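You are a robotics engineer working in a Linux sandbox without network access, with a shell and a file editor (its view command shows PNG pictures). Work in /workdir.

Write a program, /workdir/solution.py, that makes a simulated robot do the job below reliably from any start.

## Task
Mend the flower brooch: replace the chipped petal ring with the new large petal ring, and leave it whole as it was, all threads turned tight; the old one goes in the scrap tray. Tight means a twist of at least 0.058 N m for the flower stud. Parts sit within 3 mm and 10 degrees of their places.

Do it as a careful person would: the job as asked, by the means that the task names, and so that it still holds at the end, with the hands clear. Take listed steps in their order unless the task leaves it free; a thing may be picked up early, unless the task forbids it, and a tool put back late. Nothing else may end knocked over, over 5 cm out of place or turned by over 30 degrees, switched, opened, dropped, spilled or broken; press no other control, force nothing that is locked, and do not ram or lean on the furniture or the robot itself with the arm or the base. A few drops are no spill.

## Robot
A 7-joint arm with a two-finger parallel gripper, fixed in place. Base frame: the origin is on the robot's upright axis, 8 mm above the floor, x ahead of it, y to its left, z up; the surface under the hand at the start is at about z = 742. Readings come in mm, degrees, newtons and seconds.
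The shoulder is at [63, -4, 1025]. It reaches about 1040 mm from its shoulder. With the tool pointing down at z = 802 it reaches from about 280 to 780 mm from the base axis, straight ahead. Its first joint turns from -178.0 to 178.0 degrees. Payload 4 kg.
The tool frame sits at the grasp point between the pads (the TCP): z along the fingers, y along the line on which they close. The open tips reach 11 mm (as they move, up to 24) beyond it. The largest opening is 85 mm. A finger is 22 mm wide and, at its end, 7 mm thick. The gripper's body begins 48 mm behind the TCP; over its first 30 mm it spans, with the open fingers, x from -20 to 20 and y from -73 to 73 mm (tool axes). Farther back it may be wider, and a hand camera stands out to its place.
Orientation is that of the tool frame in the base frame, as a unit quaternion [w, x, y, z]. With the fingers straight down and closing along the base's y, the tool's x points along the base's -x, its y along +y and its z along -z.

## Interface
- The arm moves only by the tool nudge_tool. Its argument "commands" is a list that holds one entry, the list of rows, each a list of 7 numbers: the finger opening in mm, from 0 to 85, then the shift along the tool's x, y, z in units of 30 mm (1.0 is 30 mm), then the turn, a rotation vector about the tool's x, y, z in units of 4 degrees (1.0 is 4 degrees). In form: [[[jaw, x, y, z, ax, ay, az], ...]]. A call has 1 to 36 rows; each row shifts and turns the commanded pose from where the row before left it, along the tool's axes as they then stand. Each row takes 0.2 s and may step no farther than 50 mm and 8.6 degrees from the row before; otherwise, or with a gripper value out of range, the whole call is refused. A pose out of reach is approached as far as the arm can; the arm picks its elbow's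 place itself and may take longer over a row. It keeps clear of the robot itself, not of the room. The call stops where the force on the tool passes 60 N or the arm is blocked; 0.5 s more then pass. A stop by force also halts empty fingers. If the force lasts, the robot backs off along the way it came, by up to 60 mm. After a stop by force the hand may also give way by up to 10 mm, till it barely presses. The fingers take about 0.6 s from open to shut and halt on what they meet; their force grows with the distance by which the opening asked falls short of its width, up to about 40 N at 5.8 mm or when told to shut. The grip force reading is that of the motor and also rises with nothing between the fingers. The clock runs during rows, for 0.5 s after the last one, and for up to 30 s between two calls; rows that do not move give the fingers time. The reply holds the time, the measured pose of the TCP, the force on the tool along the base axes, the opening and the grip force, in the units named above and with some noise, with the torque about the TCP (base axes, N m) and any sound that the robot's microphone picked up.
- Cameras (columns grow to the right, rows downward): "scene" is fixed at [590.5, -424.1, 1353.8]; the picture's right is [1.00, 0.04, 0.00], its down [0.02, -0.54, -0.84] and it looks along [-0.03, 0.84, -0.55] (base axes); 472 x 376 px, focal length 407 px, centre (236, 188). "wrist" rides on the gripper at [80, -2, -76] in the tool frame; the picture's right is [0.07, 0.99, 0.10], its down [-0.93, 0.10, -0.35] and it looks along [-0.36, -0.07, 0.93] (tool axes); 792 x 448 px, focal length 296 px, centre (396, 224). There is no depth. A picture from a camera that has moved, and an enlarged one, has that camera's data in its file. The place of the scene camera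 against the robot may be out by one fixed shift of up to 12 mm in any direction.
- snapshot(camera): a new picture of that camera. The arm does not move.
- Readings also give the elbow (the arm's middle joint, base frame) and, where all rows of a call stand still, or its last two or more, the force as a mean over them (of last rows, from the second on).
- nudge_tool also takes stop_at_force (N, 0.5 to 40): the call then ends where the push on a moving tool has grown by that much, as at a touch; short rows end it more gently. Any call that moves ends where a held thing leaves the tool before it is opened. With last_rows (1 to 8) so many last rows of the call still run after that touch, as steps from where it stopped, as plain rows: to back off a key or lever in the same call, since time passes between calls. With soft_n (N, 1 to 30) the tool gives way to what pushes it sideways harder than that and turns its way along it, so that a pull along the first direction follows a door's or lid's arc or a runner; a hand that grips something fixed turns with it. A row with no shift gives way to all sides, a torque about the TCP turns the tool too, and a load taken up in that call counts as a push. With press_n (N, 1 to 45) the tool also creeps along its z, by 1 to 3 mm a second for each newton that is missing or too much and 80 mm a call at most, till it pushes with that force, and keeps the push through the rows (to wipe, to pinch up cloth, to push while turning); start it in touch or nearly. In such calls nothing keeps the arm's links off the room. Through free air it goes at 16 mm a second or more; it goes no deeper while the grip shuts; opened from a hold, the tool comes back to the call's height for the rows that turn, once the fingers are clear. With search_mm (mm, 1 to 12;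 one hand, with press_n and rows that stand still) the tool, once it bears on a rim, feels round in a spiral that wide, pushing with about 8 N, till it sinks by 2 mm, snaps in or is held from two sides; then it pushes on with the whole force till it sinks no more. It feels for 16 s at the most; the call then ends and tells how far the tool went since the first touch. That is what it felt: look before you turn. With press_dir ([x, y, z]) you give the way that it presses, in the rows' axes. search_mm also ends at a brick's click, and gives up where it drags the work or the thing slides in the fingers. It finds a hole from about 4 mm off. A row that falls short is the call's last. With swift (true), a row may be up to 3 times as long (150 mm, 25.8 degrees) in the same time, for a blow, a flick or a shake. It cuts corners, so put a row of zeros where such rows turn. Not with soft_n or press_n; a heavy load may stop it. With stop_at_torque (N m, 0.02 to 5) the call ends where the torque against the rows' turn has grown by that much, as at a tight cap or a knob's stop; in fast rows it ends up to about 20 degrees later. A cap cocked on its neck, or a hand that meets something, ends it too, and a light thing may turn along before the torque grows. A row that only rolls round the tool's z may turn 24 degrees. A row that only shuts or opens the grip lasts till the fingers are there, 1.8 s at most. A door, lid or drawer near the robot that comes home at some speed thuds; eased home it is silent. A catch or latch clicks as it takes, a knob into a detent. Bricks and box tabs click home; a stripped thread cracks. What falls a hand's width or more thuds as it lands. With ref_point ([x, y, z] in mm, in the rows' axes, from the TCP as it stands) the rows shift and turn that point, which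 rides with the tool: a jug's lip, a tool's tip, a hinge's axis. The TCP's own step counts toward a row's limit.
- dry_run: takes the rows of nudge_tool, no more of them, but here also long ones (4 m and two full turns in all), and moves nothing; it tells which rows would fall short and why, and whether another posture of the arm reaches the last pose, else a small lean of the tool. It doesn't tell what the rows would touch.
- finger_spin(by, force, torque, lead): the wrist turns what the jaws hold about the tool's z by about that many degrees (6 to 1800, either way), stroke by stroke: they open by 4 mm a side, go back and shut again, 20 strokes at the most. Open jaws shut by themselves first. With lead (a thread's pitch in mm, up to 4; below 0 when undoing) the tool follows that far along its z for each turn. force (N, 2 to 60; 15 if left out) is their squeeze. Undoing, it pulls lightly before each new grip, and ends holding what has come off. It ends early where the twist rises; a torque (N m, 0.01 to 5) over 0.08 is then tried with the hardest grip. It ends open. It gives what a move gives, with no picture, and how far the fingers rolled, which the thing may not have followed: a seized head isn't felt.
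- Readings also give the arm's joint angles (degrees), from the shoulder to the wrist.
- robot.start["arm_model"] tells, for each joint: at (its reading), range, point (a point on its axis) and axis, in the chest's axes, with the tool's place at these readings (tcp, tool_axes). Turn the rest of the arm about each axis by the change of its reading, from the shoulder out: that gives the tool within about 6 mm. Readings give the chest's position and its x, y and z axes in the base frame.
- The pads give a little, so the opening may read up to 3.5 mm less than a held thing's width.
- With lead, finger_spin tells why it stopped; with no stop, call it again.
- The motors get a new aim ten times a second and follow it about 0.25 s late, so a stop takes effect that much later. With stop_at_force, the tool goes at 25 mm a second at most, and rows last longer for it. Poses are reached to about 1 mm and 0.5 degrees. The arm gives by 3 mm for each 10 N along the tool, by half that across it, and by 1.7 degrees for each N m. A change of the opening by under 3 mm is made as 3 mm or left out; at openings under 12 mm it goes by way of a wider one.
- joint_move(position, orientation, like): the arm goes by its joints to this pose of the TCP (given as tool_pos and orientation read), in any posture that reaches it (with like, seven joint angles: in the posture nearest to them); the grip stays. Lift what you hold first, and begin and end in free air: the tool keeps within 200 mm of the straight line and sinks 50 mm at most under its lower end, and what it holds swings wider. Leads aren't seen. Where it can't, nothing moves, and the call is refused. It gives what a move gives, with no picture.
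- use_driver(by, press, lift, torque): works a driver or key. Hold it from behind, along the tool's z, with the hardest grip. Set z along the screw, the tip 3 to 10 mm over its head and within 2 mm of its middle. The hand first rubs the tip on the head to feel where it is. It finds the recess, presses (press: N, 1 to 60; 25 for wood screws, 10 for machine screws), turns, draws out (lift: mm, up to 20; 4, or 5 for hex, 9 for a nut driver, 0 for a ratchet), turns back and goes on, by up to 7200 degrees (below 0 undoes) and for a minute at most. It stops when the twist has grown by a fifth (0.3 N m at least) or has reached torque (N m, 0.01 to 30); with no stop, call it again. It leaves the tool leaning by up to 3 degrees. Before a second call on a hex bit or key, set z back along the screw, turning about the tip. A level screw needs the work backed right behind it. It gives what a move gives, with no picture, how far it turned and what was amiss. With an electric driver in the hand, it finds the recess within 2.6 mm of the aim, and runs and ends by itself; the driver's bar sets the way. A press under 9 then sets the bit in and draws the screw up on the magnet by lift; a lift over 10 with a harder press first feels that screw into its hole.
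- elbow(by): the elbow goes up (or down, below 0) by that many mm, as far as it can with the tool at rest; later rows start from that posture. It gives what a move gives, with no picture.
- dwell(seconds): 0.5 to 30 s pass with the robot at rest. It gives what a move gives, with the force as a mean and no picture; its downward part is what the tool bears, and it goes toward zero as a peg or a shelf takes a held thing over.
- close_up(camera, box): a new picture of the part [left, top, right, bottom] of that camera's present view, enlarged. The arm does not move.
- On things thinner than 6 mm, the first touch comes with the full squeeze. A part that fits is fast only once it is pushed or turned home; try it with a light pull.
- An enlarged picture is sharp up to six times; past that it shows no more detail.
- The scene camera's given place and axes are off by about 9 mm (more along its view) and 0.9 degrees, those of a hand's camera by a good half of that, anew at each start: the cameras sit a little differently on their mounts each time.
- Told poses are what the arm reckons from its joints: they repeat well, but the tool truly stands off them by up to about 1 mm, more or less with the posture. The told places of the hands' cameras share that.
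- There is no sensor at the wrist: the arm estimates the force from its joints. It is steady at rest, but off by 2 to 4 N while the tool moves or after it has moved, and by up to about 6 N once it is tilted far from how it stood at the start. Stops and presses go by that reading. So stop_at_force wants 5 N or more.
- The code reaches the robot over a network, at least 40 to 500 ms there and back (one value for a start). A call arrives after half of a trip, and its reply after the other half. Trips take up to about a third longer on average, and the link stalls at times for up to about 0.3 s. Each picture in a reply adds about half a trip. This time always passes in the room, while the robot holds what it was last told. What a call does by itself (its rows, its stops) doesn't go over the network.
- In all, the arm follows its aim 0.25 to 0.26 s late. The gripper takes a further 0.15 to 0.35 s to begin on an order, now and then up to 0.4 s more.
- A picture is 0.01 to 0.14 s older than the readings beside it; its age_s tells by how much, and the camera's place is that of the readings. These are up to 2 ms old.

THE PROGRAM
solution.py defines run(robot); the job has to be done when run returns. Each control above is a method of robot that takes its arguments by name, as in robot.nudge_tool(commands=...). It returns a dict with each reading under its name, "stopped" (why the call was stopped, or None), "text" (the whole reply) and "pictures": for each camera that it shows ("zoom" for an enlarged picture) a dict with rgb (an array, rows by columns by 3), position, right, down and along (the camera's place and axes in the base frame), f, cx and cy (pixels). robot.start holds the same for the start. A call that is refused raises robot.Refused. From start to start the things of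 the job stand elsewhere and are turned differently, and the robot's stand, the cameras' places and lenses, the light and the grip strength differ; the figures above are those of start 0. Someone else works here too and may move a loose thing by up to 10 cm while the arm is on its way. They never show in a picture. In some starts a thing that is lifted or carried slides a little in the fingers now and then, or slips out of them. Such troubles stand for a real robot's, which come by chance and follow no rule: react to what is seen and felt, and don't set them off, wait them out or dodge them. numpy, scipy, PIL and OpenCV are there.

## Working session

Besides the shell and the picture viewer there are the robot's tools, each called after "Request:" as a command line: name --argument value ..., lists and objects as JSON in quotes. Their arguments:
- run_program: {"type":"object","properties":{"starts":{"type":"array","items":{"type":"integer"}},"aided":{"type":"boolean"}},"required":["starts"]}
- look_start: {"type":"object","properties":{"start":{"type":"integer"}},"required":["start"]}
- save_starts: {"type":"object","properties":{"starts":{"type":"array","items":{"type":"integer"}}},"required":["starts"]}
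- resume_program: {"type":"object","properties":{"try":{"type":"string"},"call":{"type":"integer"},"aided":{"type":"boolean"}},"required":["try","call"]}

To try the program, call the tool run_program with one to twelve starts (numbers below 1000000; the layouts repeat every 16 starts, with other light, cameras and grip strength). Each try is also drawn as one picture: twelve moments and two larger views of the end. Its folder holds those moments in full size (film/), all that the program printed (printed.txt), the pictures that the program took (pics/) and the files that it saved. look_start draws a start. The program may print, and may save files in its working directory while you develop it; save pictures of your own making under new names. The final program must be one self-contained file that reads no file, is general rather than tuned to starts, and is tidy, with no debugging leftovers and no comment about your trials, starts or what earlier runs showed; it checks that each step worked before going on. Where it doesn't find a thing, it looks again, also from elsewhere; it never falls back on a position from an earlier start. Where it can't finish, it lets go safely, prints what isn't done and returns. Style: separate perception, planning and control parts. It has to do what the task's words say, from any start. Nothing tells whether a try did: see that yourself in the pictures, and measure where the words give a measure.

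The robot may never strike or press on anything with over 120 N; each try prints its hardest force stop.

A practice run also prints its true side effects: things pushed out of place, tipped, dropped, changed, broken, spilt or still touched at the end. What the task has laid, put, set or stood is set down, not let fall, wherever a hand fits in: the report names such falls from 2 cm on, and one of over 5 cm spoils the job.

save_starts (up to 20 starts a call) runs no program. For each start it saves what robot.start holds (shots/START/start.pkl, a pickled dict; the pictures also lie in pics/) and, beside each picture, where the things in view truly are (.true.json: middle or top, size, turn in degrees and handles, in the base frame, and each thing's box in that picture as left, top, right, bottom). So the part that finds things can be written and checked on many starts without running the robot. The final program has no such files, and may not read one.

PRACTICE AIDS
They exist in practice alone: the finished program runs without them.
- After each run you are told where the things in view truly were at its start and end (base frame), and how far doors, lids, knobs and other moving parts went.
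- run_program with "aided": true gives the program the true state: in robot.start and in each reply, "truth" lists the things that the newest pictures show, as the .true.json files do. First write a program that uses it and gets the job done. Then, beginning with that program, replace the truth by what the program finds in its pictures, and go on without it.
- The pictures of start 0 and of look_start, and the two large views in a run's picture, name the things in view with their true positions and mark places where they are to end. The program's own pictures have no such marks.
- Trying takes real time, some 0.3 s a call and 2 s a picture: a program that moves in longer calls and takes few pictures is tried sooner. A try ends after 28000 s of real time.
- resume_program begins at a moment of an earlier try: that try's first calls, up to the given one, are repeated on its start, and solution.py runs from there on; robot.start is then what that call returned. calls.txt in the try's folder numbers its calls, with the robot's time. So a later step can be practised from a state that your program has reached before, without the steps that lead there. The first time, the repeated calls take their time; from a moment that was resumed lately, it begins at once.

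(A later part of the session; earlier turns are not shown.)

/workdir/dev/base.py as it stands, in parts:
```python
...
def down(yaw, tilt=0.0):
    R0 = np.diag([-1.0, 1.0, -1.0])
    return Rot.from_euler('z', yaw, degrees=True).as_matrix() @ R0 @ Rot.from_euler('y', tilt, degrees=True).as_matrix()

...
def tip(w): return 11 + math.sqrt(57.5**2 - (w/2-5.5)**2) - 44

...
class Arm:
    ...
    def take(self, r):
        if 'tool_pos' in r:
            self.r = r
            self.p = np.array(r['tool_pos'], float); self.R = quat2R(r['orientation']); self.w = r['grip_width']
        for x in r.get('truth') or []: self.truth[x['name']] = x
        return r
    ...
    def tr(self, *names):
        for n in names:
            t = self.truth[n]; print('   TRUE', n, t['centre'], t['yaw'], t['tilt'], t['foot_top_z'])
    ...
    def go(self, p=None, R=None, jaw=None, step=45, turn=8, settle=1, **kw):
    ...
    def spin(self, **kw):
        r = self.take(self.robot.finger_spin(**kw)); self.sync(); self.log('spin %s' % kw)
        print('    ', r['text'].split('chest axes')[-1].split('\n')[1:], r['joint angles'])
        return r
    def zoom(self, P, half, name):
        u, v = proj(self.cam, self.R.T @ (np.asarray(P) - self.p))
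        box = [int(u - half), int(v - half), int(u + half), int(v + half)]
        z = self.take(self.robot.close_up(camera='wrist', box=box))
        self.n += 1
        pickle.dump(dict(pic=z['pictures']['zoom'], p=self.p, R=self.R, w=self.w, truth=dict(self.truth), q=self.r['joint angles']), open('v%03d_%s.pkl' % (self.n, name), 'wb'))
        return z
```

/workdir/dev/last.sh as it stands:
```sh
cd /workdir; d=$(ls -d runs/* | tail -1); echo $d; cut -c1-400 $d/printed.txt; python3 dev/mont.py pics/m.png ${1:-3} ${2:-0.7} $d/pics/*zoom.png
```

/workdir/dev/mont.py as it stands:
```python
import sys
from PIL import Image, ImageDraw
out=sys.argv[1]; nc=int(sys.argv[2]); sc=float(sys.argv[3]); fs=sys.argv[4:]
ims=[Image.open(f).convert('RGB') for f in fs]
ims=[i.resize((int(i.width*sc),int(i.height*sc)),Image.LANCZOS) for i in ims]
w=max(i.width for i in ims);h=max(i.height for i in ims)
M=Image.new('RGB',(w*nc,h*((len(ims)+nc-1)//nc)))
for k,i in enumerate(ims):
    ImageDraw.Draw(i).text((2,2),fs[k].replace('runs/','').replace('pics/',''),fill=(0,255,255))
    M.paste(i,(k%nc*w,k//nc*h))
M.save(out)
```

```bash
bash /workdir/dev/last.sh
```

```text
runs/004_start0
spin {'by': -1800, 'lead': -0.7, 'force': 25} 186.8 p [583.4 285.3 851.7] err [0. 0. 0.] [0. 0. 0.] F [-0.9, 0.5, 0.5] T [-0.18, -0.22, -0.01] w 21.6 0.0 None
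     ['fingers rolled: -720.0', 'strokes: 5'] [8.2, 56.6, -45.4, 67.3, 38.4, 70.5, 161.8]
   TRUE flower stud [583.0, 286.0, 833.0] 12.0 0 [825.0, 841.0]
   TRUE small petal ring [583.0, 285.0, 818.0] -34.0 0 [814.0, 821.0]
spin {'by': -1800, 'lead': -0.7, 'force': 25} 255.3 p [583.9 285.5 858.6] err [0. 0. 0.] [0. 0. 0.] F [-1.1, -0.5, 0.0] T [0.02, -0.23, -0.09] w 13.9 39.4 it has come off its thread and is still held
     ['fingers rolled: -720.0', 'strokes: 5', 'stopped: it has come off its thread and is still held'] [9.0, 56.5, -45.2, 65.6, 38.0, 72.6, 162.1]
   TRUE flower stud [584.0, 286.0, 839.0] 11.0 0 [831.0, 847.0]
   TRUE small petal ring [583.0, 286.0, 818.0] -34.0 0 [814.0, 821.0]
go 257.6 p [583.9 285.3 888.4] err [ 0.  -0.2 -0.2] [0. 0. 0.] F [-0.8, -0.5, 0.0] T [0.13, -0.24, 0.16] w 13.9 21.1 None
   TRUE flower stud [584.0, 285.0, 869.0] 11.0 0 [861.0, 877.0]
   TRUE small petal ring [583.0, 286.0, 818.0] -34.0 0 [814.0, 821.0]
jmove 266.7 p [582.3 286.6 900.3] err [-0.7  0.6  0.3] [ 0.22  0.07 -0.04] F [-0.5, -0.6, 0.2] T [0.11, -0.14, -0.03] w 13.9 21.0 None
go 268.5 p [519.5 200.2 900.3] err [-0.5  0.2  0.3] [ 0.22  0.07 -0.04] F [-0.2, -0.2, -0.1] T [-0.03, -0.04, 0.13] w 13.9 20.6 None
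go 270.0 p [519.8 199.8 774.3] err [-0.2 -0.2 -0.7] [ 0.22  0.07 -0.04] F [-0.6, -0.9, 0.7] T [0.07, -0.32, 0.1] w 13.9 21.2 None
go 272.6 p [520.1 200.1 769. ] err [0.1 0.1 9. ] [ 0.22  0.07 -0.04] F [-0.9, -0.1, 1.6] T [-0.09, -0.2, 0.08] w 13.9 21.1 stopped in row 10: the force on the tool changed by as much as was asked; the commanded pose now lies on the row's line, as far along as the tool got
   TRUE flower stud [520.0, 201.0, 750.0] -169.0 1 [742.0, 759.0]
   TRUE small petal ring [583.0, 286.0, 818.0] -34.0 0 [814.0, 821.0]
go 274.7 p [520.2 200.2 769. ] err [0.1 0.1 0. ] [0. 0. 0.] F [-0.8, 0.0, 1.3] T [-0.1, -0.2, 0.09] w 29.5 0.2 None
go 275.8 p [519.9 199.5 800.1] err [-0.1 -0.5  0.1] [0. 0. 0.] F [-0.7, -0.7, -0.1] T [0.2, -0.24, 0.08] w 29.5 0.0 None
   TRUE flower stud [520.0, 201.0, 750.0] -169.0 0 [742.0, 758.0]
   TRUE small petal ring [583.0, 286.0, 818.0] -34.0 0 [814.0, 821.0]
go 277.3 p [519.5 200.5 880.6] err [-0.5  0.5  0.6] [ 0.03 -0.11 -0.  ] F [-1.1, -1.1, 0.1] T [0.18, -0.19, -0.02] w 49.6 0.0 None
go 278.8 p [582.3 286.8 879.7] err [-0.7  0.8 -0.3] [-0.11 -0.03 -0.  ] F [-0.4, -0.8, 0.3] T [0.13, -0.17, 0.17] w 49.6 0.0 None
go 280.4 p [582.4 287.  840. ] err [-0.6   1.   -0.34] [0. 0. 0.] F [-0.5, 0.4, 1.1] T [-0.06, -0.03, 0.18] w 49.6 0.1 None
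go 282.5 p [583.  285.7 840.3] err [ 0.   -0.3  -0.04] [-0.15 -0.29 -0.11] F [1.6, -1.6, 0.7] T [-0.06, -0.1, 0.09] w 33.6 18.5 None
   TRUE small petal ring [583.0, 286.0, 818.0] -34.0 1 [814.0, 822.0]
   TRUE chipped petal ring [583.0, 286.0, 810.0] -34.0 0 [805.0, 815.0]
go 286.2 p [582.9 286.6 864.9] err [-0.1   0.6  -0.44] [-0.08 -0.14 -0.11] F [-0.7, 0.6, 0.2] T [-0.06, -0.07, 0.18] w 33.6 19.2 None
   TRUE small petal ring [582.0, 287.0, 843.0] -34.0 0 [839.0, 847.0]
   TRUE chipped petal ring [583.0, 286.0, 810.0] -34.0 0 [805.0, 815.0]
go 288.0 p [468.8 250.3 879.6] err [-1.2  0.3 -0.4] [-0.08 -0.14 -0.  ] F [-0.6, -0.2, 0.0] T [-0.06, -0.22, 0.09] w 33.6 19.1 None
go 289.4 p [469.9 250.  774.7] err [-0.1  0.  -0.3] [-0.08 -0.14 -0.  ] F [-1.3, -0.5, 0.4] T [0.07, -0.22, 0.12] w 33.6 18.2 None
go 292.0 p [470.  250.3 768.3] err [0.  0.3 8.3] [-0.08 -0.14 -0.  ] F [-0.8, -0.1, 1.2] T [0.01, -0.25, 0.12] w 33.6 19.2 stopped in row 9: the force on the tool changed by as much as was asked; the commanded pose now lies on the row's line, as far along as the tool got
   TRUE small petal ring [470.0, 250.0, 746.0] -34.0 0 [742.0, 750.0]
   TRUE chipped petal ring [583.0, 286.0, 810.0] -34.0 0 [805.0, 815.0]
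go 294.1 p [470.1 250.4 768.3] err [0.1 0.1 0. ] [0. 0. 0.] F [-0.7, -0.2, 1.0] T [0.02, -0.27, 0.13] w 50.4 0.0 None
go 295.2 p [470.  250.2 789.9] err [ 0.   0.2 -0.1] [0. 0. 0.] F [-0.3, 0.3, 0.2] T [-0.1, -0.13, 0.02] w 70.3 0.1 None
   TRUE small petal ring [470.0, 250.0, 746.0] -34.0 0 [742.0, 750.0]
   TRUE chipped petal ring [583.0, 286.0, 810.0] -34.0 0 [805.0, 815.0]
go 296.7 p [469.6 249.9 880.6] err [-0.4 -0.1  0.6] [ 0.    0.   -0.11] F [-0.5, -0.8, -0.4] T [0.1, -0.09, 0.16] w 70.3 0.1 None
go 298.2 p [582.7 286.3 869.7] err [-0.3  0.3 -0.3] [-0.03  0.11 -0.11] F [-0.8, -0.1, 0.5] T [0.12, -0.13, 0.06] w 70.3 0.2 None
go 300.1 p [582.7 286.2 829.9] err [-0.3   0.2  -0.19] [ 0.    0.   -0.11] F [-1.0, -0.8, -0.3] T [0.11, -0.2, 0.11] w 70.3 0.0 None
go 302.2 p [583.2 286.  829.8] err [ 0.2   0.   -0.29] [-0.22 -0.07 -0.11] F [-1.0, -1.5, -0.1] T [0.04, -0.24, -0.04] w 49.6 18.2 None
   TRUE small petal ring [470.0, 250.0, 746.0] -34.0 0 [742.0, 750.0]
   TRUE chipped petal ring [583.0, 286.0, 810.0] -34.0 0 [804.0, 816.0]
go 306.9 p [583.1 286.3 864.1] err [ 0.1   0.3  -0.99] [-0.11 -0.03 -0.11] F [-1.2, 0.4, -1.0] T [-0.04, -0.15, 0.07] w 49.6 18.4 None
   TRUE small petal ring [470.0, 250.0, 746.0] -34.0 0 [742.0, 750.0]
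   TRUE chipped petal ring [583.0, 286.0, 844.0] -34.0 0 [839.0, 850.0]
go 309.4 p [388.5 403.  869. ] err [-0.5  0.  -1. ] [-0.11 -0.03 -0.11] F [-0.9, 1.3, 0.2] T [-0.19, -0.29, 0.09] w 49.6 17.9 None
go 310.6 p [388.8 402.3 778.3] err [-0.2 -0.7 -1.7] [-0.14  0.08  0.21] F [0.2, -0.3, -1.1] T [0.03, -0.12, 0.12] w 49.6 18.3 None
go 313.6 p [389.1 403.  770.9] err [ 0.1  0.  10.9] [-0.14  0.08  0.21] F [-1.1, -0.2, 0.4] T [0.1, -0.23, 0.22] w 49.6 18.6 stopped in row 11: the force on the tool changed by as much as was asked; the commanded pose now lies on the row's line, as far along as the tool got
go 315.4 p [389.2 403.  770.9] err [0.1 0.  0. ] [0. 0. 0.] F [-0.9, -0.1, -0.1] T [0.09, -0.22, 0.21] w 62.4 0.1 None
go 316.9 p [388.8 402.7 870.5] err [-0.2 -0.3  0.5] [ 0.14 -0.08 -0.04] F [0.6, -0.6, 0.3] T [0.04, 0.1, -0.03] w 62.4 0.1 None
go 318.9 p [582.  284.2 859.4] err [-1.  -1.8 -0.6] [ 0.22  0.07 -0.04] F [-1.1, -0.9, 0.5] T [0.14, -0.14, 0.13] w 85.2 0.1 None
   TRUE small petal ring [470.0, 250.0, 746.0] -34.0 0 [742.0, 750.0]
   TRUE chipped petal ring [389.0, 403.0, 751.0] -36.0 0 [746.0, 756.0]
go 321.1 p [581.6 285.4 852.4] err [-1.4 -0.6  2.4] [ 5.94 -8.51 -0.16] F [-0.5, -0.1, 0.1] T [-0.02, -0.17, 0.24] w 85.2 0.0 None
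```

View /workdir/pics/m.png

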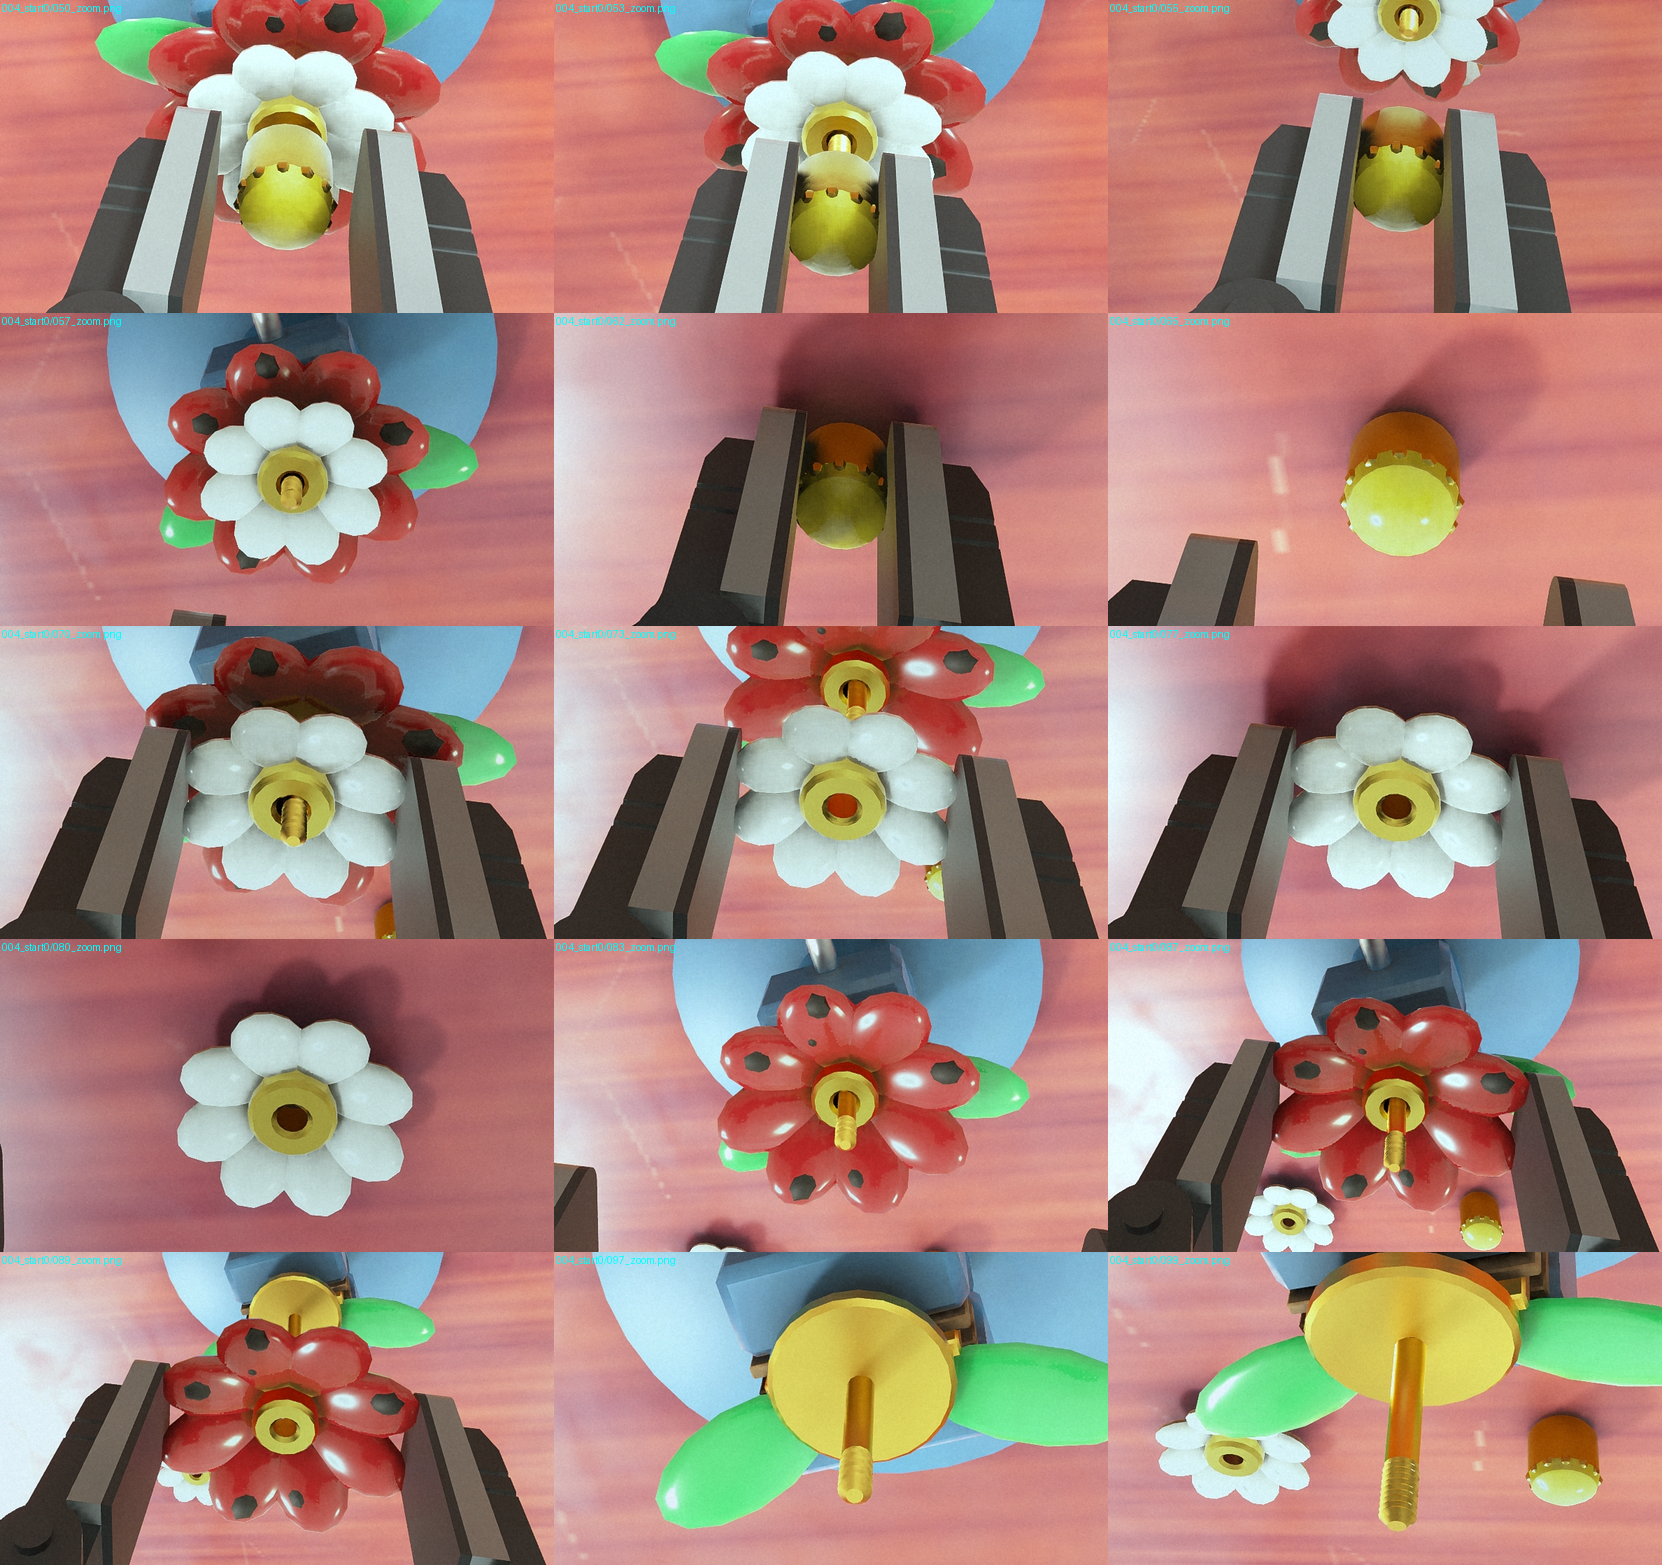

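```bash
cd /workdir; tail -5 runs/004_start0/calls.txt; cat dev/base.py > solution.py; cat >> solution.py <<'E'

def run(robot):
    a = Arm(robot)
    S,W,C,N='flower stud','small petal ring','chipped petal ring','large petal ring'
    R = down(-34-90-22.5)
    a.go([583,286,880],R)
    a.go([731,163,880],down(-21-90-22.5),jaw=66)
    a.go([731,163,800])
    a.go([731,163,757+tip(50)],step=5)
    a.go(jaw=46,settle=3)
    a.zoom(a.p-[0,0,20],80,'ngrip'); a.tr(N)
    a.go([731,163,870])
    a.go([583,286,870],R)
    a.go([583,286,857],R); a.zoom(a.p-[0,0,20],80,'nheld'); a.tr(N)
    a.go([583,286,825],step=1,stop_at_force=5); a.zoom(a.p-[0,0,20],80,'non'); a.tr(N)
    a.go(jaw=62,settle=3)
    a.go([583,286,870],R)
    a.go([470,250,870],jaw=50)
    a.go([470,250,790])
    a.go([470,250,768.5],step=5)
    a.go(jaw=30,settle=3)
    a.go([470,250,870])
    a.go([583,286,870],R)
    a.go([583,286,858],R); a.zoom(a.p-[0,0,20],80,'wheld'); a.tr(W)
    a.go([583,286,835],step=1,stop_at_force=5); a.zoom(a.p-[0,0,20],80,'won'); a.tr(N,W)
    a.go(jaw=46,settle=3)
    a.go([583,286,870],R)
    a.go([520,200.5,870],jaw=30)
    a.go([520,200.5,790])
    a.go([520,200.5,769],step=5)
    a.go(jaw=10,settle=3)
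    a.go([520,200.5,870])
    a.go([583,286,870],R)
    a.go([583,286,858],R); a.zoom(a.p-[0,0,20],60,'sheld'); a.tr(S)
    a.go([583,286,845],step=1,stop_at_force=5); a.zoom(a.p-[0,0,20],60,'son'); a.tr(N,W,S)
    for i in range(4):
        r=a.spin(by=1800, lead=0.7, force=15, torque=0.08)
        a.zoom([583,286,828],60,'spun'); a.tr(S,W,N)
        if r['stopped']: break
E
```

```text
81 316.9 s nudge_tool
82 318.9 s nudge_tool
83 319.1 s close_up
84 321.1 s nudge_tool
85 321.2 s close_up
```

Request:
resume_program --try "004_start0" --call 83 --aided true

```text
start 0: the program ran to its end; ended at 586 s after 43 calls; force stops 0; side effects: the hand isn't clear of brooch small; picture: runs/005_start0/film.png
truly, at the start (base frame, mm): brooch vise middle [583.0, 286.0, 785.0], turned -34.0 degrees; large petal ring middle [731.0, 163.0, 758.0], turned -21.0 degrees; small petal ring middle [583.0, 286.0, 818.0], turned -34.0 degrees; flower stud middle [583.0, 286.0, 830.0], turned -179.0 degrees; chipped petal ring middle [583.0, 286.0, 810.0], turned -34.0 degrees; brooch scrap top [389.0, 403.0, 746.0], turned -59.0 degrees; scrap tray middle [389.0, 403.0, 753.0], turned -59.0 degrees; petal holder middle [716.0, 182.0, 750.0], turned -21.0 degrees
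truly, at the end (base frame, mm): brooch vise middle [583.0, 287.0, 785.0], turned -35.0 degrees; large petal ring middle [583.0, 286.0, 810.0], turned -34.0 degrees; small petal ring middle [583.0, 286.0, 817.0], turned -23.0 degrees; flower stud middle [583.0, 287.0, 829.0], turned 66.0 degrees; chipped petal ring middle [389.0, 403.0, 751.0], turned -36.0 degrees; brooch scrap top [389.0, 403.0, 746.0], turned -59.0 degrees; petal holder middle [716.0, 182.0, 750.0], turned -21.0 degrees; scrap tray middle [389.0, 403.0, 753.0], turned -59.0 degrees; leaflet middle [927.0, 444.0, 937.0], turned -46.0 degrees; label printer power button middle [749.0, 641.0, 830.0], slid to -0.0 (shut 0.0, open 2.0); label printer middle [787.0, 630.0, 785.0], turned -44.0 degrees
truly, parts that move: label printer power button slides from 0 (shut) to 2 (open) mm: -0 at the start, -0 to -0 on the way, -0 at the end; earring drawer slides from 0 (shut) to 392 (open) mm: 0 at the start, 0 to 0 on the way, 0 at the end
, -0.2, 1.3] T [-0.02, -0.04, 0.21] w 13.9 19.7 None
go 370.1 p [520.  200.8 870.4] err [0.  0.3 0.4] [ 0.14 -0.08  0.11] F [-0.1, -0.4, 0.5] T [0.06, -0.03, 0.12] w 13.9 18.8 None
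go 371.6 p [582.7 286.3 870.1] err [-0.3  0.3  0.1] [ 0.14 -0.08  0.22] F [-1.5, -0.1, 0.1] T [-0.13, -0.18, 0.03] w 13.9 19.6 None
go 372.6 p [582.8 286.5 857.6] err [-0.2  0.5 -0.4] [ 0.03 -0.11  0.22] F [-0.1, 0.2, 0.3] T [-0.03, -0.03, 0.02] w 13.9 19.8 None
   TRUE flower stud [583.0, 287.0, 839.0] -169.0 0 [831.0, 847.0]
go 374.6 p [583.3 286.3 854.9] err [0.3 0.3 9.9] [ 0.14 -0.08  0.22] F [-1.4, 0.6, 0.7] T [-0.02, -0.33, 0.09] w 13.9 19.6 stopped in row 5: the force on the tool changed by as much as was asked; the commanded pose now lies on the row's line, as far along as the tool got
   TRUE large petal ring [583.0, 287.0, 810.0] -34.0 0 [805.0, 815.0]
   TRUE small petal ring [583.0, 287.0, 818.0] -33.0 0 [814.0, 821.0]
   TRUE flower stud [583.0, 286.0, 836.0] -169.0 0 [828.0, 844.0]
spin {'by': 1800, 'lead': 0.7, 'force': 15, 'torque': 0.08} 437.1 p [582.1 286.4 852.6] err [0. 0. 0.] [0. 0. 0.] F [-1.0, -0.1, 0.5] T [0.01, -0.25, 0.12] w 21.6 0.1 None
     ['fingers rolled: 910.0', 'strokes: 6'] [47.4, 52.3, 38.8, 69.4, -31.4, 68.6, -165.4]
   TRUE flower stud [582.0, 287.0, 832.0] 1.0 0 [824.0, 840.0]
   TRUE small petal ring [582.0, 287.0, 818.0] -23.0 0 [814.0, 821.0]
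   TRUE large petal ring [583.0, 286.0, 810.0] -34.0 0 [805.0, 815.0]
spin {'by': 1800, 'lead': 0.7, 'force': 15, 'torque': 0.08} 507.6 p [582.6 286.3 851. ] err [0. 0. 0.] [0. 0. 0.] F [-2.3, -0.3, -0.3] T [0.05, -0.32, 0.1] w 21.6 0.1 None
     ['fingers rolled: 900.0', 'strokes: 6'] [46.4, 52.3, 37.7, 69.1, -31.1, 68.6, -165.9]
   TRUE flower stud [583.0, 287.0, 831.0] -179.0 0 [823.0, 839.0]
   TRUE small petal ring [583.0, 286.0, 818.0] -23.0 0 [814.0, 821.0]
   TRUE large petal ring [583.0, 286.0, 810.0] -34.0 0 [805.0, 815.0]
spin {'by': 1800, 'lead': 0.7, 'force': 15, 'torque': 0.08} 585.6 p [583.4 285.7 850.2] err [0. 0. 0.] [0. 0. 0.] F [-1.0, -0.5, -1.3] T [0.06, -0.15, 0.05] w 21.6 0.1 the twist at the wrist rose to the torque asked for
     ['fingers rolled: 822.0', 'strokes: 7', 'stopped: the twist at the wrist rose to the torque asked for'] [33.8, 49.2, 10.9, 67.8, -9.0, 64.4, -67.3]
   TRUE flower stud [583.0, 287.0, 829.0] 66.0 0 [821.0, 837.0]
   TRUE small petal ring [583.0, 286.0, 817.0] -23.0 0 [814.0, 821.0]
   TRUE large petal ring [583.0, 286.0, 810.0] -34.0 0 [805.0, 815.0]
```

```bash
bash /workdir/dev/last.sh 3 0.6
```

```text
runs/005_start0
go 320.5 p [583.2 285.6 880.1] err [ 0.2 -0.4  0.1] [ 0.03 -0.11 -0.04] F [-0.2, 0.2, 0.0] T [0.08, -0.05, 0.03] w 85.2 0.1 None
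go 322.5 p [730.7 162.  879.3] err [-0.3 -1.  -0.7] [-0.03  0.36 -0.34] F [0.3, -0.6, -0.1] T [0.06, -0.03, -0.01] w 66.5 0.0 None
go 323.8 p [730.7 161.8 799.9] err [-0.3 -1.2 -0.1] [-0.03  0.36 -0.49] F [-0.8, -0.1, 0.3] T [0.03, -0.24, 0.0] w 66.5 0.0 None
go 325.7 p [730.6 162.3 778.3] err [-0.4  -0.7   0.21] [-0.09  0.21  0.02] F [-1.1, 0.5, 0.4] T [-0.03, -0.18, 0.04] w 66.5 0.1 None
go 327.7 p [730.5 162.2 778. ] err [-0.5  -0.8  -0.09] [0.01 0.26 0.02] F [-1.1, 0.6, 0.6] T [-0.03, -0.2, 0.06] w 49.6 18.4 None
   TRUE large petal ring [731.0, 163.0, 758.0] -21.0 0 [753.0, 763.0]
go 329.4 p [730.7 162.9 869.6] err [-0.3 -0.1 -0.4] [0.01 0.26 0.02] F [-0.4, 0.5, 0.3] T [-0.15, -0.26, -0.01] w 49.6 18.3 None
go 331.3 p [583.  285.6 870. ] err [ 0.  -0.4  0. ] [-0.02  0.47  0.11] F [-0.6, -0.7, -0.6] T [0.26, -0.1, 0.04] w 49.6 18.2 None
go 332.4 p [582.8 285.7 856.7] err [-0.2 -0.3 -0.3] [-0.02  0.47  0.11] F [-1.4, -1.3, -0.6] T [0.13, -0.2, 0.03] w 49.2 17.0 None
   TRUE large petal ring [583.0, 286.0, 838.0] -34.0 4 [830.0, 846.0]
go 339.5 p [583.1 285.5 829.5] err [ 0.1 -0.5  4.5] [-0.02  0.47  0.11] F [-0.8, -1.0, 1.5] T [0.22, -0.12, 0.12] w 49.2 17.5 stopped in row 31: the force on the tool changed by as much as was asked; the commanded pose now lies on the row's line, as far along as the tool got
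   TRUE large petal ring [584.0, 286.0, 810.0] -34.0 5 [802.0, 818.0]
go 341.6 p [583.2 285.6 829.5] err [0.1 0.1 0. ] [0. 0. 0.] F [-0.7, -0.8, 1.0] T [0.21, -0.13, 0.11] w 61.9 0.1 None
go 342.7 p [582.3 286.4 870.6] err [-0.7  0.4  0.6] [-0.08 -0.14 -0.26] F [-1.1, 0.1, -0.2] T [0.08, -0.11, 0.08] w 61.9 0.1 None
go 344.1 p [469.  250.6 869.2] err [-1.   0.6 -0.8] [-0.04 -0.25 -0.26] F [-0.6, -1.0, 0.5] T [0.17, -0.06, 0.1] w 49.9 0.0 None
go 345.4 p [470.2 250.6 789.6] err [ 0.2  0.6 -0.4] [-0.08 -0.14 -0.26] F [-0.8, 0.3, 0.3] T [-0.02, -0.12, 0.16] w 49.9 0.0 None
go 347.3 p [470.1 250.7 768.1] err [ 0.1  0.7 -0.4] [-0.08 -0.14 -0.26] F [0.1, 0.1, 0.1] T [0.13, 0.0, 0.04] w 49.9 0.0 None
go 349.5 p [470.1 250.7 768.2] err [ 0.1  0.7 -0.3] [-0.08 -0.14 -0.26] F [0.0, 0.1, 0.2] T [0.12, -0.01, 0.02] w 33.6 18.6 None
go 351.0 p [469.5 250.4 869.6] err [-0.5  0.4 -0.4] [-0.08 -0.14 -0.26] F [0.3, 0.0, 0.4] T [-0.04, -0.05, 0.13] w 33.6 18.7 None
go 352.5 p [583.2 286.2 870. ] err [0.2 0.2 0. ] [-0.08 -0.14 -0.26] F [-0.7, 0.5, 0.8] T [-0.15, -0.2, -0.11] w 33.6 18.7 None
go 353.5 p [582.6 285.9 857.4] err [-0.4 -0.1 -0.6] [-0.08 -0.14 -0.26] F [-0.8, -0.3, -0.1] T [0.02, -0.14, 0.03] w 33.6 18.7 None
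   TRUE small petal ring [582.0, 286.0, 836.0] -34.0 0 [832.0, 840.0]
go 359.0 p [583.1 286.  839.5] err [0.1 0.  4.5] [-0.08 -0.14 -0.26] F [-1.5, 0.8, 0.0] T [-0.16, -0.18, 0.08] w 33.6 17.7 stopped in row 23: the force on the tool changed by as much as was asked; the commanded pose now lies on the row's line, as far along as the tool got
   TRUE large petal ring [584.0, 286.0, 810.0] -34.0 0 [805.0, 815.0]
   TRUE small petal ring [583.0, 286.0, 818.0] -34.0 0 [814.0, 821.0]
go 361.1 p [583.2 286.  839.6] err [0.1 0.  0.1] [0. 0. 0.] F [-1.4, 0.9, -0.2] T [-0.17, -0.18, 0.08] w 46.4 0.1 None
go 362.2 p [582.8 286.3 870.8] err [-0.2  0.3  0.8] [ 0.07 -0.22  0.22] F [-1.0, -0.6, 0.3] T [-0.04, -0.2, 0.06] w 46.4 0.0 None
go 363.6 p [519.4 200.7 869.2] err [-0.6  0.2 -0.8] [ 0.14 -0.08  0.22] F [-0.9, 0.0, -0.2] T [-0.1, -0.11, 0.02] w 30.4 0.1 None
go 364.9 p [519.9 201.  789.4] err [-0.1  0.5 -0.6] [ 0.03 -0.11  0.22] F [-1.2, -1.3, 0.5] T [0.23, -0.17, 0.07] w 30.4 0.2 None
go 366.8 p [519.9 200.5 768.6] err [-0.1  0.  -0.4] [ 0.03 -0.11  0.22] F [-0.1, -0.1, 1.3] T [-0.04, -0.05, 0.21] w 30.4 0.0 None
go 368.6 p [519.9 200.5 768.8] err [-0.1  0.  -0.2] [ 0.03 -0.11  0.22] F [-0.1, -0.2, 1.3] T [-0.02, -0.04, 0.21] w 13.9 19.7 None
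go 370.1 p [520.  200.8 870.4] err [0.  0.3 0.4] [ 0.14 -0.08  0.11] F [-0.1, -0.4, 0.5] T [0.06, -0.03, 0.12] w 13.9 18.8 None
go 371.6 p [582.7 286.3 870.1] err [-0.3  0.3  0.1] [ 0.14 -0.08  0.22] F [-1.5, -0.1, 0.1] T [-0.13, -0.18, 0.03] w 13.9 19.6 None
go 372.6 p [582.8 286.5 857.6] err [-0.2  0.5 -0.4] [ 0.03 -0.11  0.22] F [-0.1, 0.2, 0.3] T [-0.03, -0.03, 0.02] w 13.9 19.8 None
   TRUE flower stud [583.0, 287.0, 839.0] -169.0 0 [831.0, 847.0]
go 374.6 p [583.3 286.3 854.9] err [0.3 0.3 9.9] [ 0.14 -0.08  0.22] F [-1.4, 0.6, 0.7] T [-0.02, -0.33, 0.09] w 13.9 19.6 stopped in row 5: the force on the tool changed by as much as was asked; the commanded pose now lies on the row's line, as far along as the tool got
   TRUE large petal ring [583.0, 287.0, 810.0] -34.0 0 [805.0, 815.0]
   TRUE small petal ring [583.0, 287.0, 818.0] -33.0 0 [814.0, 821.0]
   TRUE flower stud [583.0, 286.0, 836.0] -169.0 0 [828.0, 844.0]
spin {'by': 1800, 'lead': 0.7, 'force': 15, 'torque': 0.08} 437.1 p [582.1 286.4 852.6] err [0. 0. 0.] [0. 0. 0.] F [-1.0, -0.1, 0.5] T [0.01, -0.25, 0.12] w 21.6 0.1 None
     ['fingers rolled: 910.0', 'strokes: 6'] [47.4, 52.3, 38.8, 69.4, -31.4, 68.6, -165.4]
   TRUE flower stud [582.0, 287.0, 832.0] 1.0 0 [824.0, 840.0]
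   TRUE small petal ring [582.0, 287.0, 818.0] -23.0 0 [814.0, 821.0]
   TRUE large petal ring [583.0, 286.0, 810.0] -34.0 0 [805.0, 815.0]
spin {'by': 1800, 'lead': 0.7, 'force': 15, 'torque': 0.08} 507.6 p [582.6 286.3 851. ] err [0. 0. 0.] [0. 0. 0.] F [-2.3, -0.3, -0.3] T [0.05, -0.32, 0.1] w 21.6 0.1 None
     ['fingers rolled: 900.0', 'strokes: 6'] [46.4, 52.3, 37.7, 69.1, -31.1, 68.6, -165.9]
   TRUE flower stud [583.0, 287.0, 831.0] -179.0 0 [823.0, 839.0]
   TRUE small petal ring [583.0, 286.0, 818.0] -23.0 0 [814.0, 821.0]
   TRUE large petal ring [583.0, 286.0, 810.0] -34.0 0 [805.0, 815.0]
spin {'by': 1800, 'lead': 0.7, 'force': 15, 'torque': 0.08} 585.6 p [583.4 285.7 850.2] err [0. 0. 0.] [0. 0. 0.] F [-1.0, -0.5, -1.3] T [0.06, -0.15, 0.05] w 21.6 0.1 the twist at the wrist rose to the torque asked for
     ['fingers rolled: 822.0', 'strokes: 7', 'stopped: the twist at the wrist rose to the torque asked for'] [33.8, 49.2, 10.9, 67.8, -9.0, 64.4, -67.3]
   TRUE flower stud [583.0, 287.0, 829.0] 66.0 0 [821.0, 837.0]
   TRUE small petal ring [583.0, 286.0, 817.0] -23.0 0 [814.0, 821.0]
   TRUE large petal ring [583.0, 286.0, 810.0] -34.0 0 [805.0, 815.0]
```

View /workdir/pics/m.png

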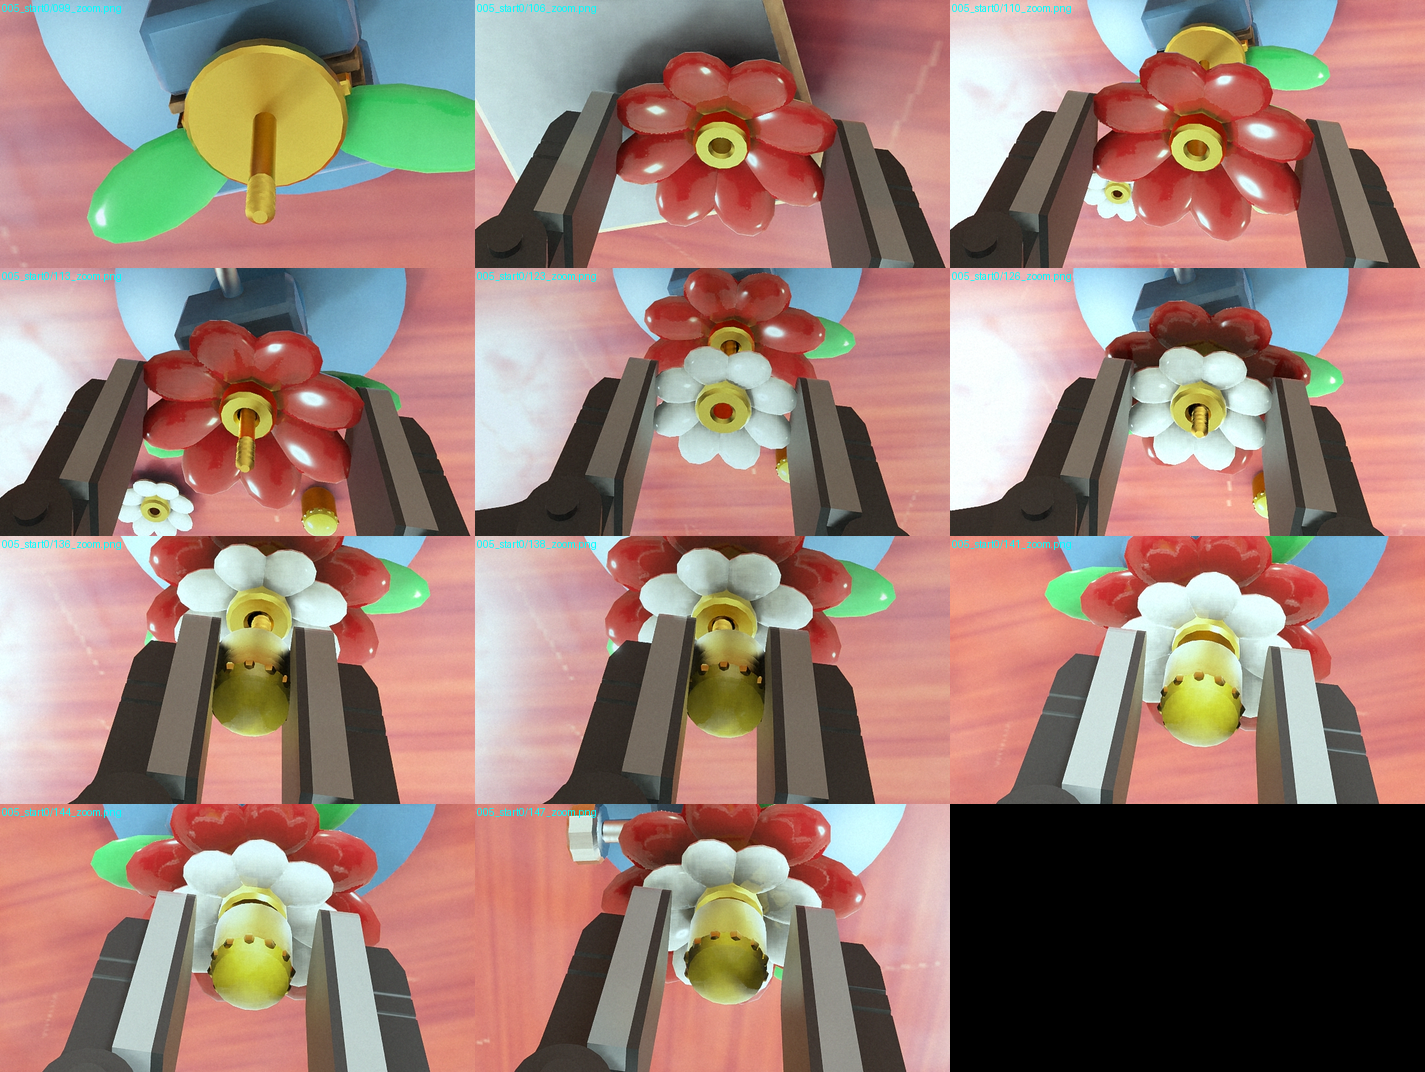

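```bash
cd /workdir; tail -8 runs/005_start0/calls.txt; cat dev/base.py > solution.py; cat >> solution.py <<'E'

def run(robot):
    a = Arm(robot)
    S,W,C,N,V='flower stud','small petal ring','chipped petal ring','large petal ring','brooch vise'
    def turn(d,jaw,pic=True):
        r=a.take(robot.nudge_tool(commands=[[[jaw,0,0,0,0,0,d/4]]+[[jaw,0,0,0,0,0,0]]*2]))
        extra=r['text'].split('chest axes')[-1].split('\n')[1:]
        print(d,'j7',r['joint angles'][6],'T',r['torque'],'F',r['ft_force'],r['grip_width'],r['gripper_force'],[a.truth[k]['yaw'] for k in (S,W,N,V)],extra,r.get('sound'))
    for i in range(6): turn(-4,22)
    for i in range(8): turn(4,22)
    turn(0,0)
    for i in range(20): turn(2,0)
    for i in range(30): turn(5,0)
E
```

```text
119 374.6 s nudge_tool
120 374.8 s close_up
121 437.1 s finger_spin
122 437.3 s close_up
123 507.6 s finger_spin
124 507.7 s close_up
125 585.6 s finger_spin
126 585.8 s close_up
```

Request:
resume_program --try "005_start0" --call 126 --aided true

```text
start 0: the program ran to its end; ended at 650 s after 66 calls; force stops 0; side effects: brooch stud is still touched; picture: runs/006_start0/film.png
truly, at the start (base frame, mm): brooch vise middle [583.0, 286.0, 785.0], turned -34.0 degrees; large petal ring middle [731.0, 163.0, 758.0], turned -21.0 degrees; small petal ring middle [583.0, 286.0, 818.0], turned -34.0 degrees; flower stud middle [583.0, 286.0, 830.0], turned -179.0 degrees; chipped petal ring middle [583.0, 286.0, 810.0], turned -34.0 degrees; brooch scrap top [389.0, 403.0, 746.0], turned -59.0 degrees; scrap tray middle [389.0, 403.0, 753.0], turned -59.0 degrees; petal holder middle [716.0, 182.0, 750.0], turned -21.0 degrees
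truly, at the end (base frame, mm): brooch vise middle [583.0, 285.0, 785.0], turned -42.0 degrees; large petal ring middle [582.0, 285.0, 810.0], turned -45.0 degrees; small petal ring middle [582.0, 285.0, 817.0], turned -47.0 degrees; flower stud middle [583.0, 285.0, 829.0], turned 167.0 degrees; chipped petal ring middle [389.0, 403.0, 751.0], turned -36.0 degrees; brooch scrap top [389.0, 403.0, 746.0], turned -59.0 degrees; petal holder middle [716.0, 182.0, 750.0], turned -21.0 degrees; scrap tray middle [389.0, 403.0, 753.0], turned -59.0 degrees; leaflet middle [927.0, 444.0, 937.0], turned -46.0 degrees; label printer power button middle [749.0, 641.0, 830.0], slid to -0.0 (shut 0.0, open 2.0); label printer middle [787.0, 630.0, 785.0], turned -44.0 degrees
truly, parts that move: label printer power button slides from 0 (shut) to 2 (open) mm: -0 at the start, -0 to -0 on the way, -0 at the end
0.1] F [-2.1, 0.4, 0.4] 13.9 39.6 [178.0, -38.0, -36.0, -34.0] [] None
5 j7 -175.6 T [0.1, -0.32, 0.09] F [-2.1, -0.6, -0.2] 13.9 39.7 [176.0, -38.0, -36.0, -34.0] [] None
5 j7 -175.2 T [0.18, -0.09, 0.28] F [-0.8, -0.5, -1.2] 13.9 39.9 [175.0, -40.0, -38.0, -35.0] [] None
5 j7 -174.9 T [-0.13, -0.1, 0.15] F [-3.3, -0.2, -1.1] 13.9 39.8 [173.0, -42.0, -39.0, -37.0] [] None
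5 j7 -175.3 T [0.0, -0.25, 0.12] F [-1.4, 0.6, -0.1] 13.9 39.9 [170.0, -44.0, -41.0, -39.0] [] None
5 j7 -175.1 T [0.23, -0.24, 0.01] F [1.5, -2.5, -0.1] 13.9 39.6 [167.0, -47.0, -44.0, -42.0] [] None
5 j7 -175.3 T [-0.01, -0.27, 0.12] F [-1.4, -0.2, -0.6] 13.9 40.5 [167.0, -47.0, -45.0, -42.0] [] None
5 j7 -175.3 T [0.09, -0.25, 0.1] F [-1.9, -0.4, -0.8] 13.9 39.7 [167.0, -47.0, -45.0, -42.0] [] None
5 j7 -175.3 T [0.07, -0.25, 0.11] F [-1.9, -0.2, -0.8] 13.9 39.8 [167.0, -47.0, -45.0, -42.0] [] None
5 j7 -175.3 T [0.05, -0.23, 0.08] F [-1.8, -0.1, -0.7] 13.9 39.5 [167.0, -47.0, -45.0, -42.0] [] None
5 j7 -175.3 T [0.06, -0.24, 0.09] F [-1.8, 0.0, -0.8] 13.9 39.9 [167.0, -47.0, -45.0, -42.0] [] None
5 j7 -175.3 T [0.06, -0.25, 0.08] F [-1.8, 0.0, -0.7] 13.9 39.8 [167.0, -47.0, -45.0, -42.0] [] None
5 j7 -175.3 T [0.05, -0.25, 0.08] F [-1.8, 0.0, -0.7] 13.9 40.1 [167.0, -47.0, -45.0, -42.0] [] None
5 j7 -175.3 T [0.06, -0.24, 0.09] F [-1.8, 0.1, -0.8] 13.9 40.2 [167.0, -47.0, -45.0, -42.0] [] None
5 j7 -175.3 T [0.05, -0.23, 0.08] F [-1.8, 0.0, -0.7] 13.9 39.5 [167.0, -47.0, -45.0, -42.0] [] None
5 j7 -175.3 T [0.04, -0.25, 0.08] F [-1.7, 0.1, -0.6] 13.9 40.1 [167.0, -47.0, -45.0, -42.0] [] None
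5 j7 -175.3 T [0.04, -0.24, 0.08] F [-1.7, 0.1, -0.7] 13.9 39.5 [167.0, -47.0, -45.0, -42.0] [] None
5 j7 -175.3 T [0.04, -0.24, 0.09] F [-1.7, 0.1, -0.7] 13.9 40.2 [167.0, -47.0, -45.0, -42.0] [] None
5 j7 -175.3 T [0.05, -0.23, 0.07] F [-1.7, 0.1, -0.8] 13.9 39.0 [167.0, -47.0, -45.0, -42.0] [] None
5 j7 -175.3 T [0.05, -0.23, 0.06] F [-1.7, 0.1, -0.8] 13.9 39.5 [167.0, -47.0, -45.0, -42.0] [] None
5 j7 -175.4 T [0.05, -0.25, 0.09] F [-1.7, 0.1, -0.7] 13.9 39.9 [167.0, -47.0, -45.0, -42.0] [] None
5 j7 -175.4 T [0.06, -0.22, 0.05] F [-1.6, 0.1, -0.7] 13.9 40.1 [167.0, -47.0, -45.0, -42.0] [] None
5 j7 -175.4 T [0.05, -0.24, 0.09] F [-1.7, 0.1, -0.7] 13.9 39.9 [167.0, -47.0, -45.0, -42.0] [] None
5 j7 -175.4 T [0.04, -0.22, 0.07] F [-1.7, 0.1, -0.8] 13.9 40.0 [167.0, -47.0, -45.0, -42.0] [] None
5 j7 -175.4 T [0.04, -0.23, 0.08] F [-1.6, 0.1, -0.7] 13.9 39.7 [167.0, -47.0, -45.0, -42.0] [] None
```

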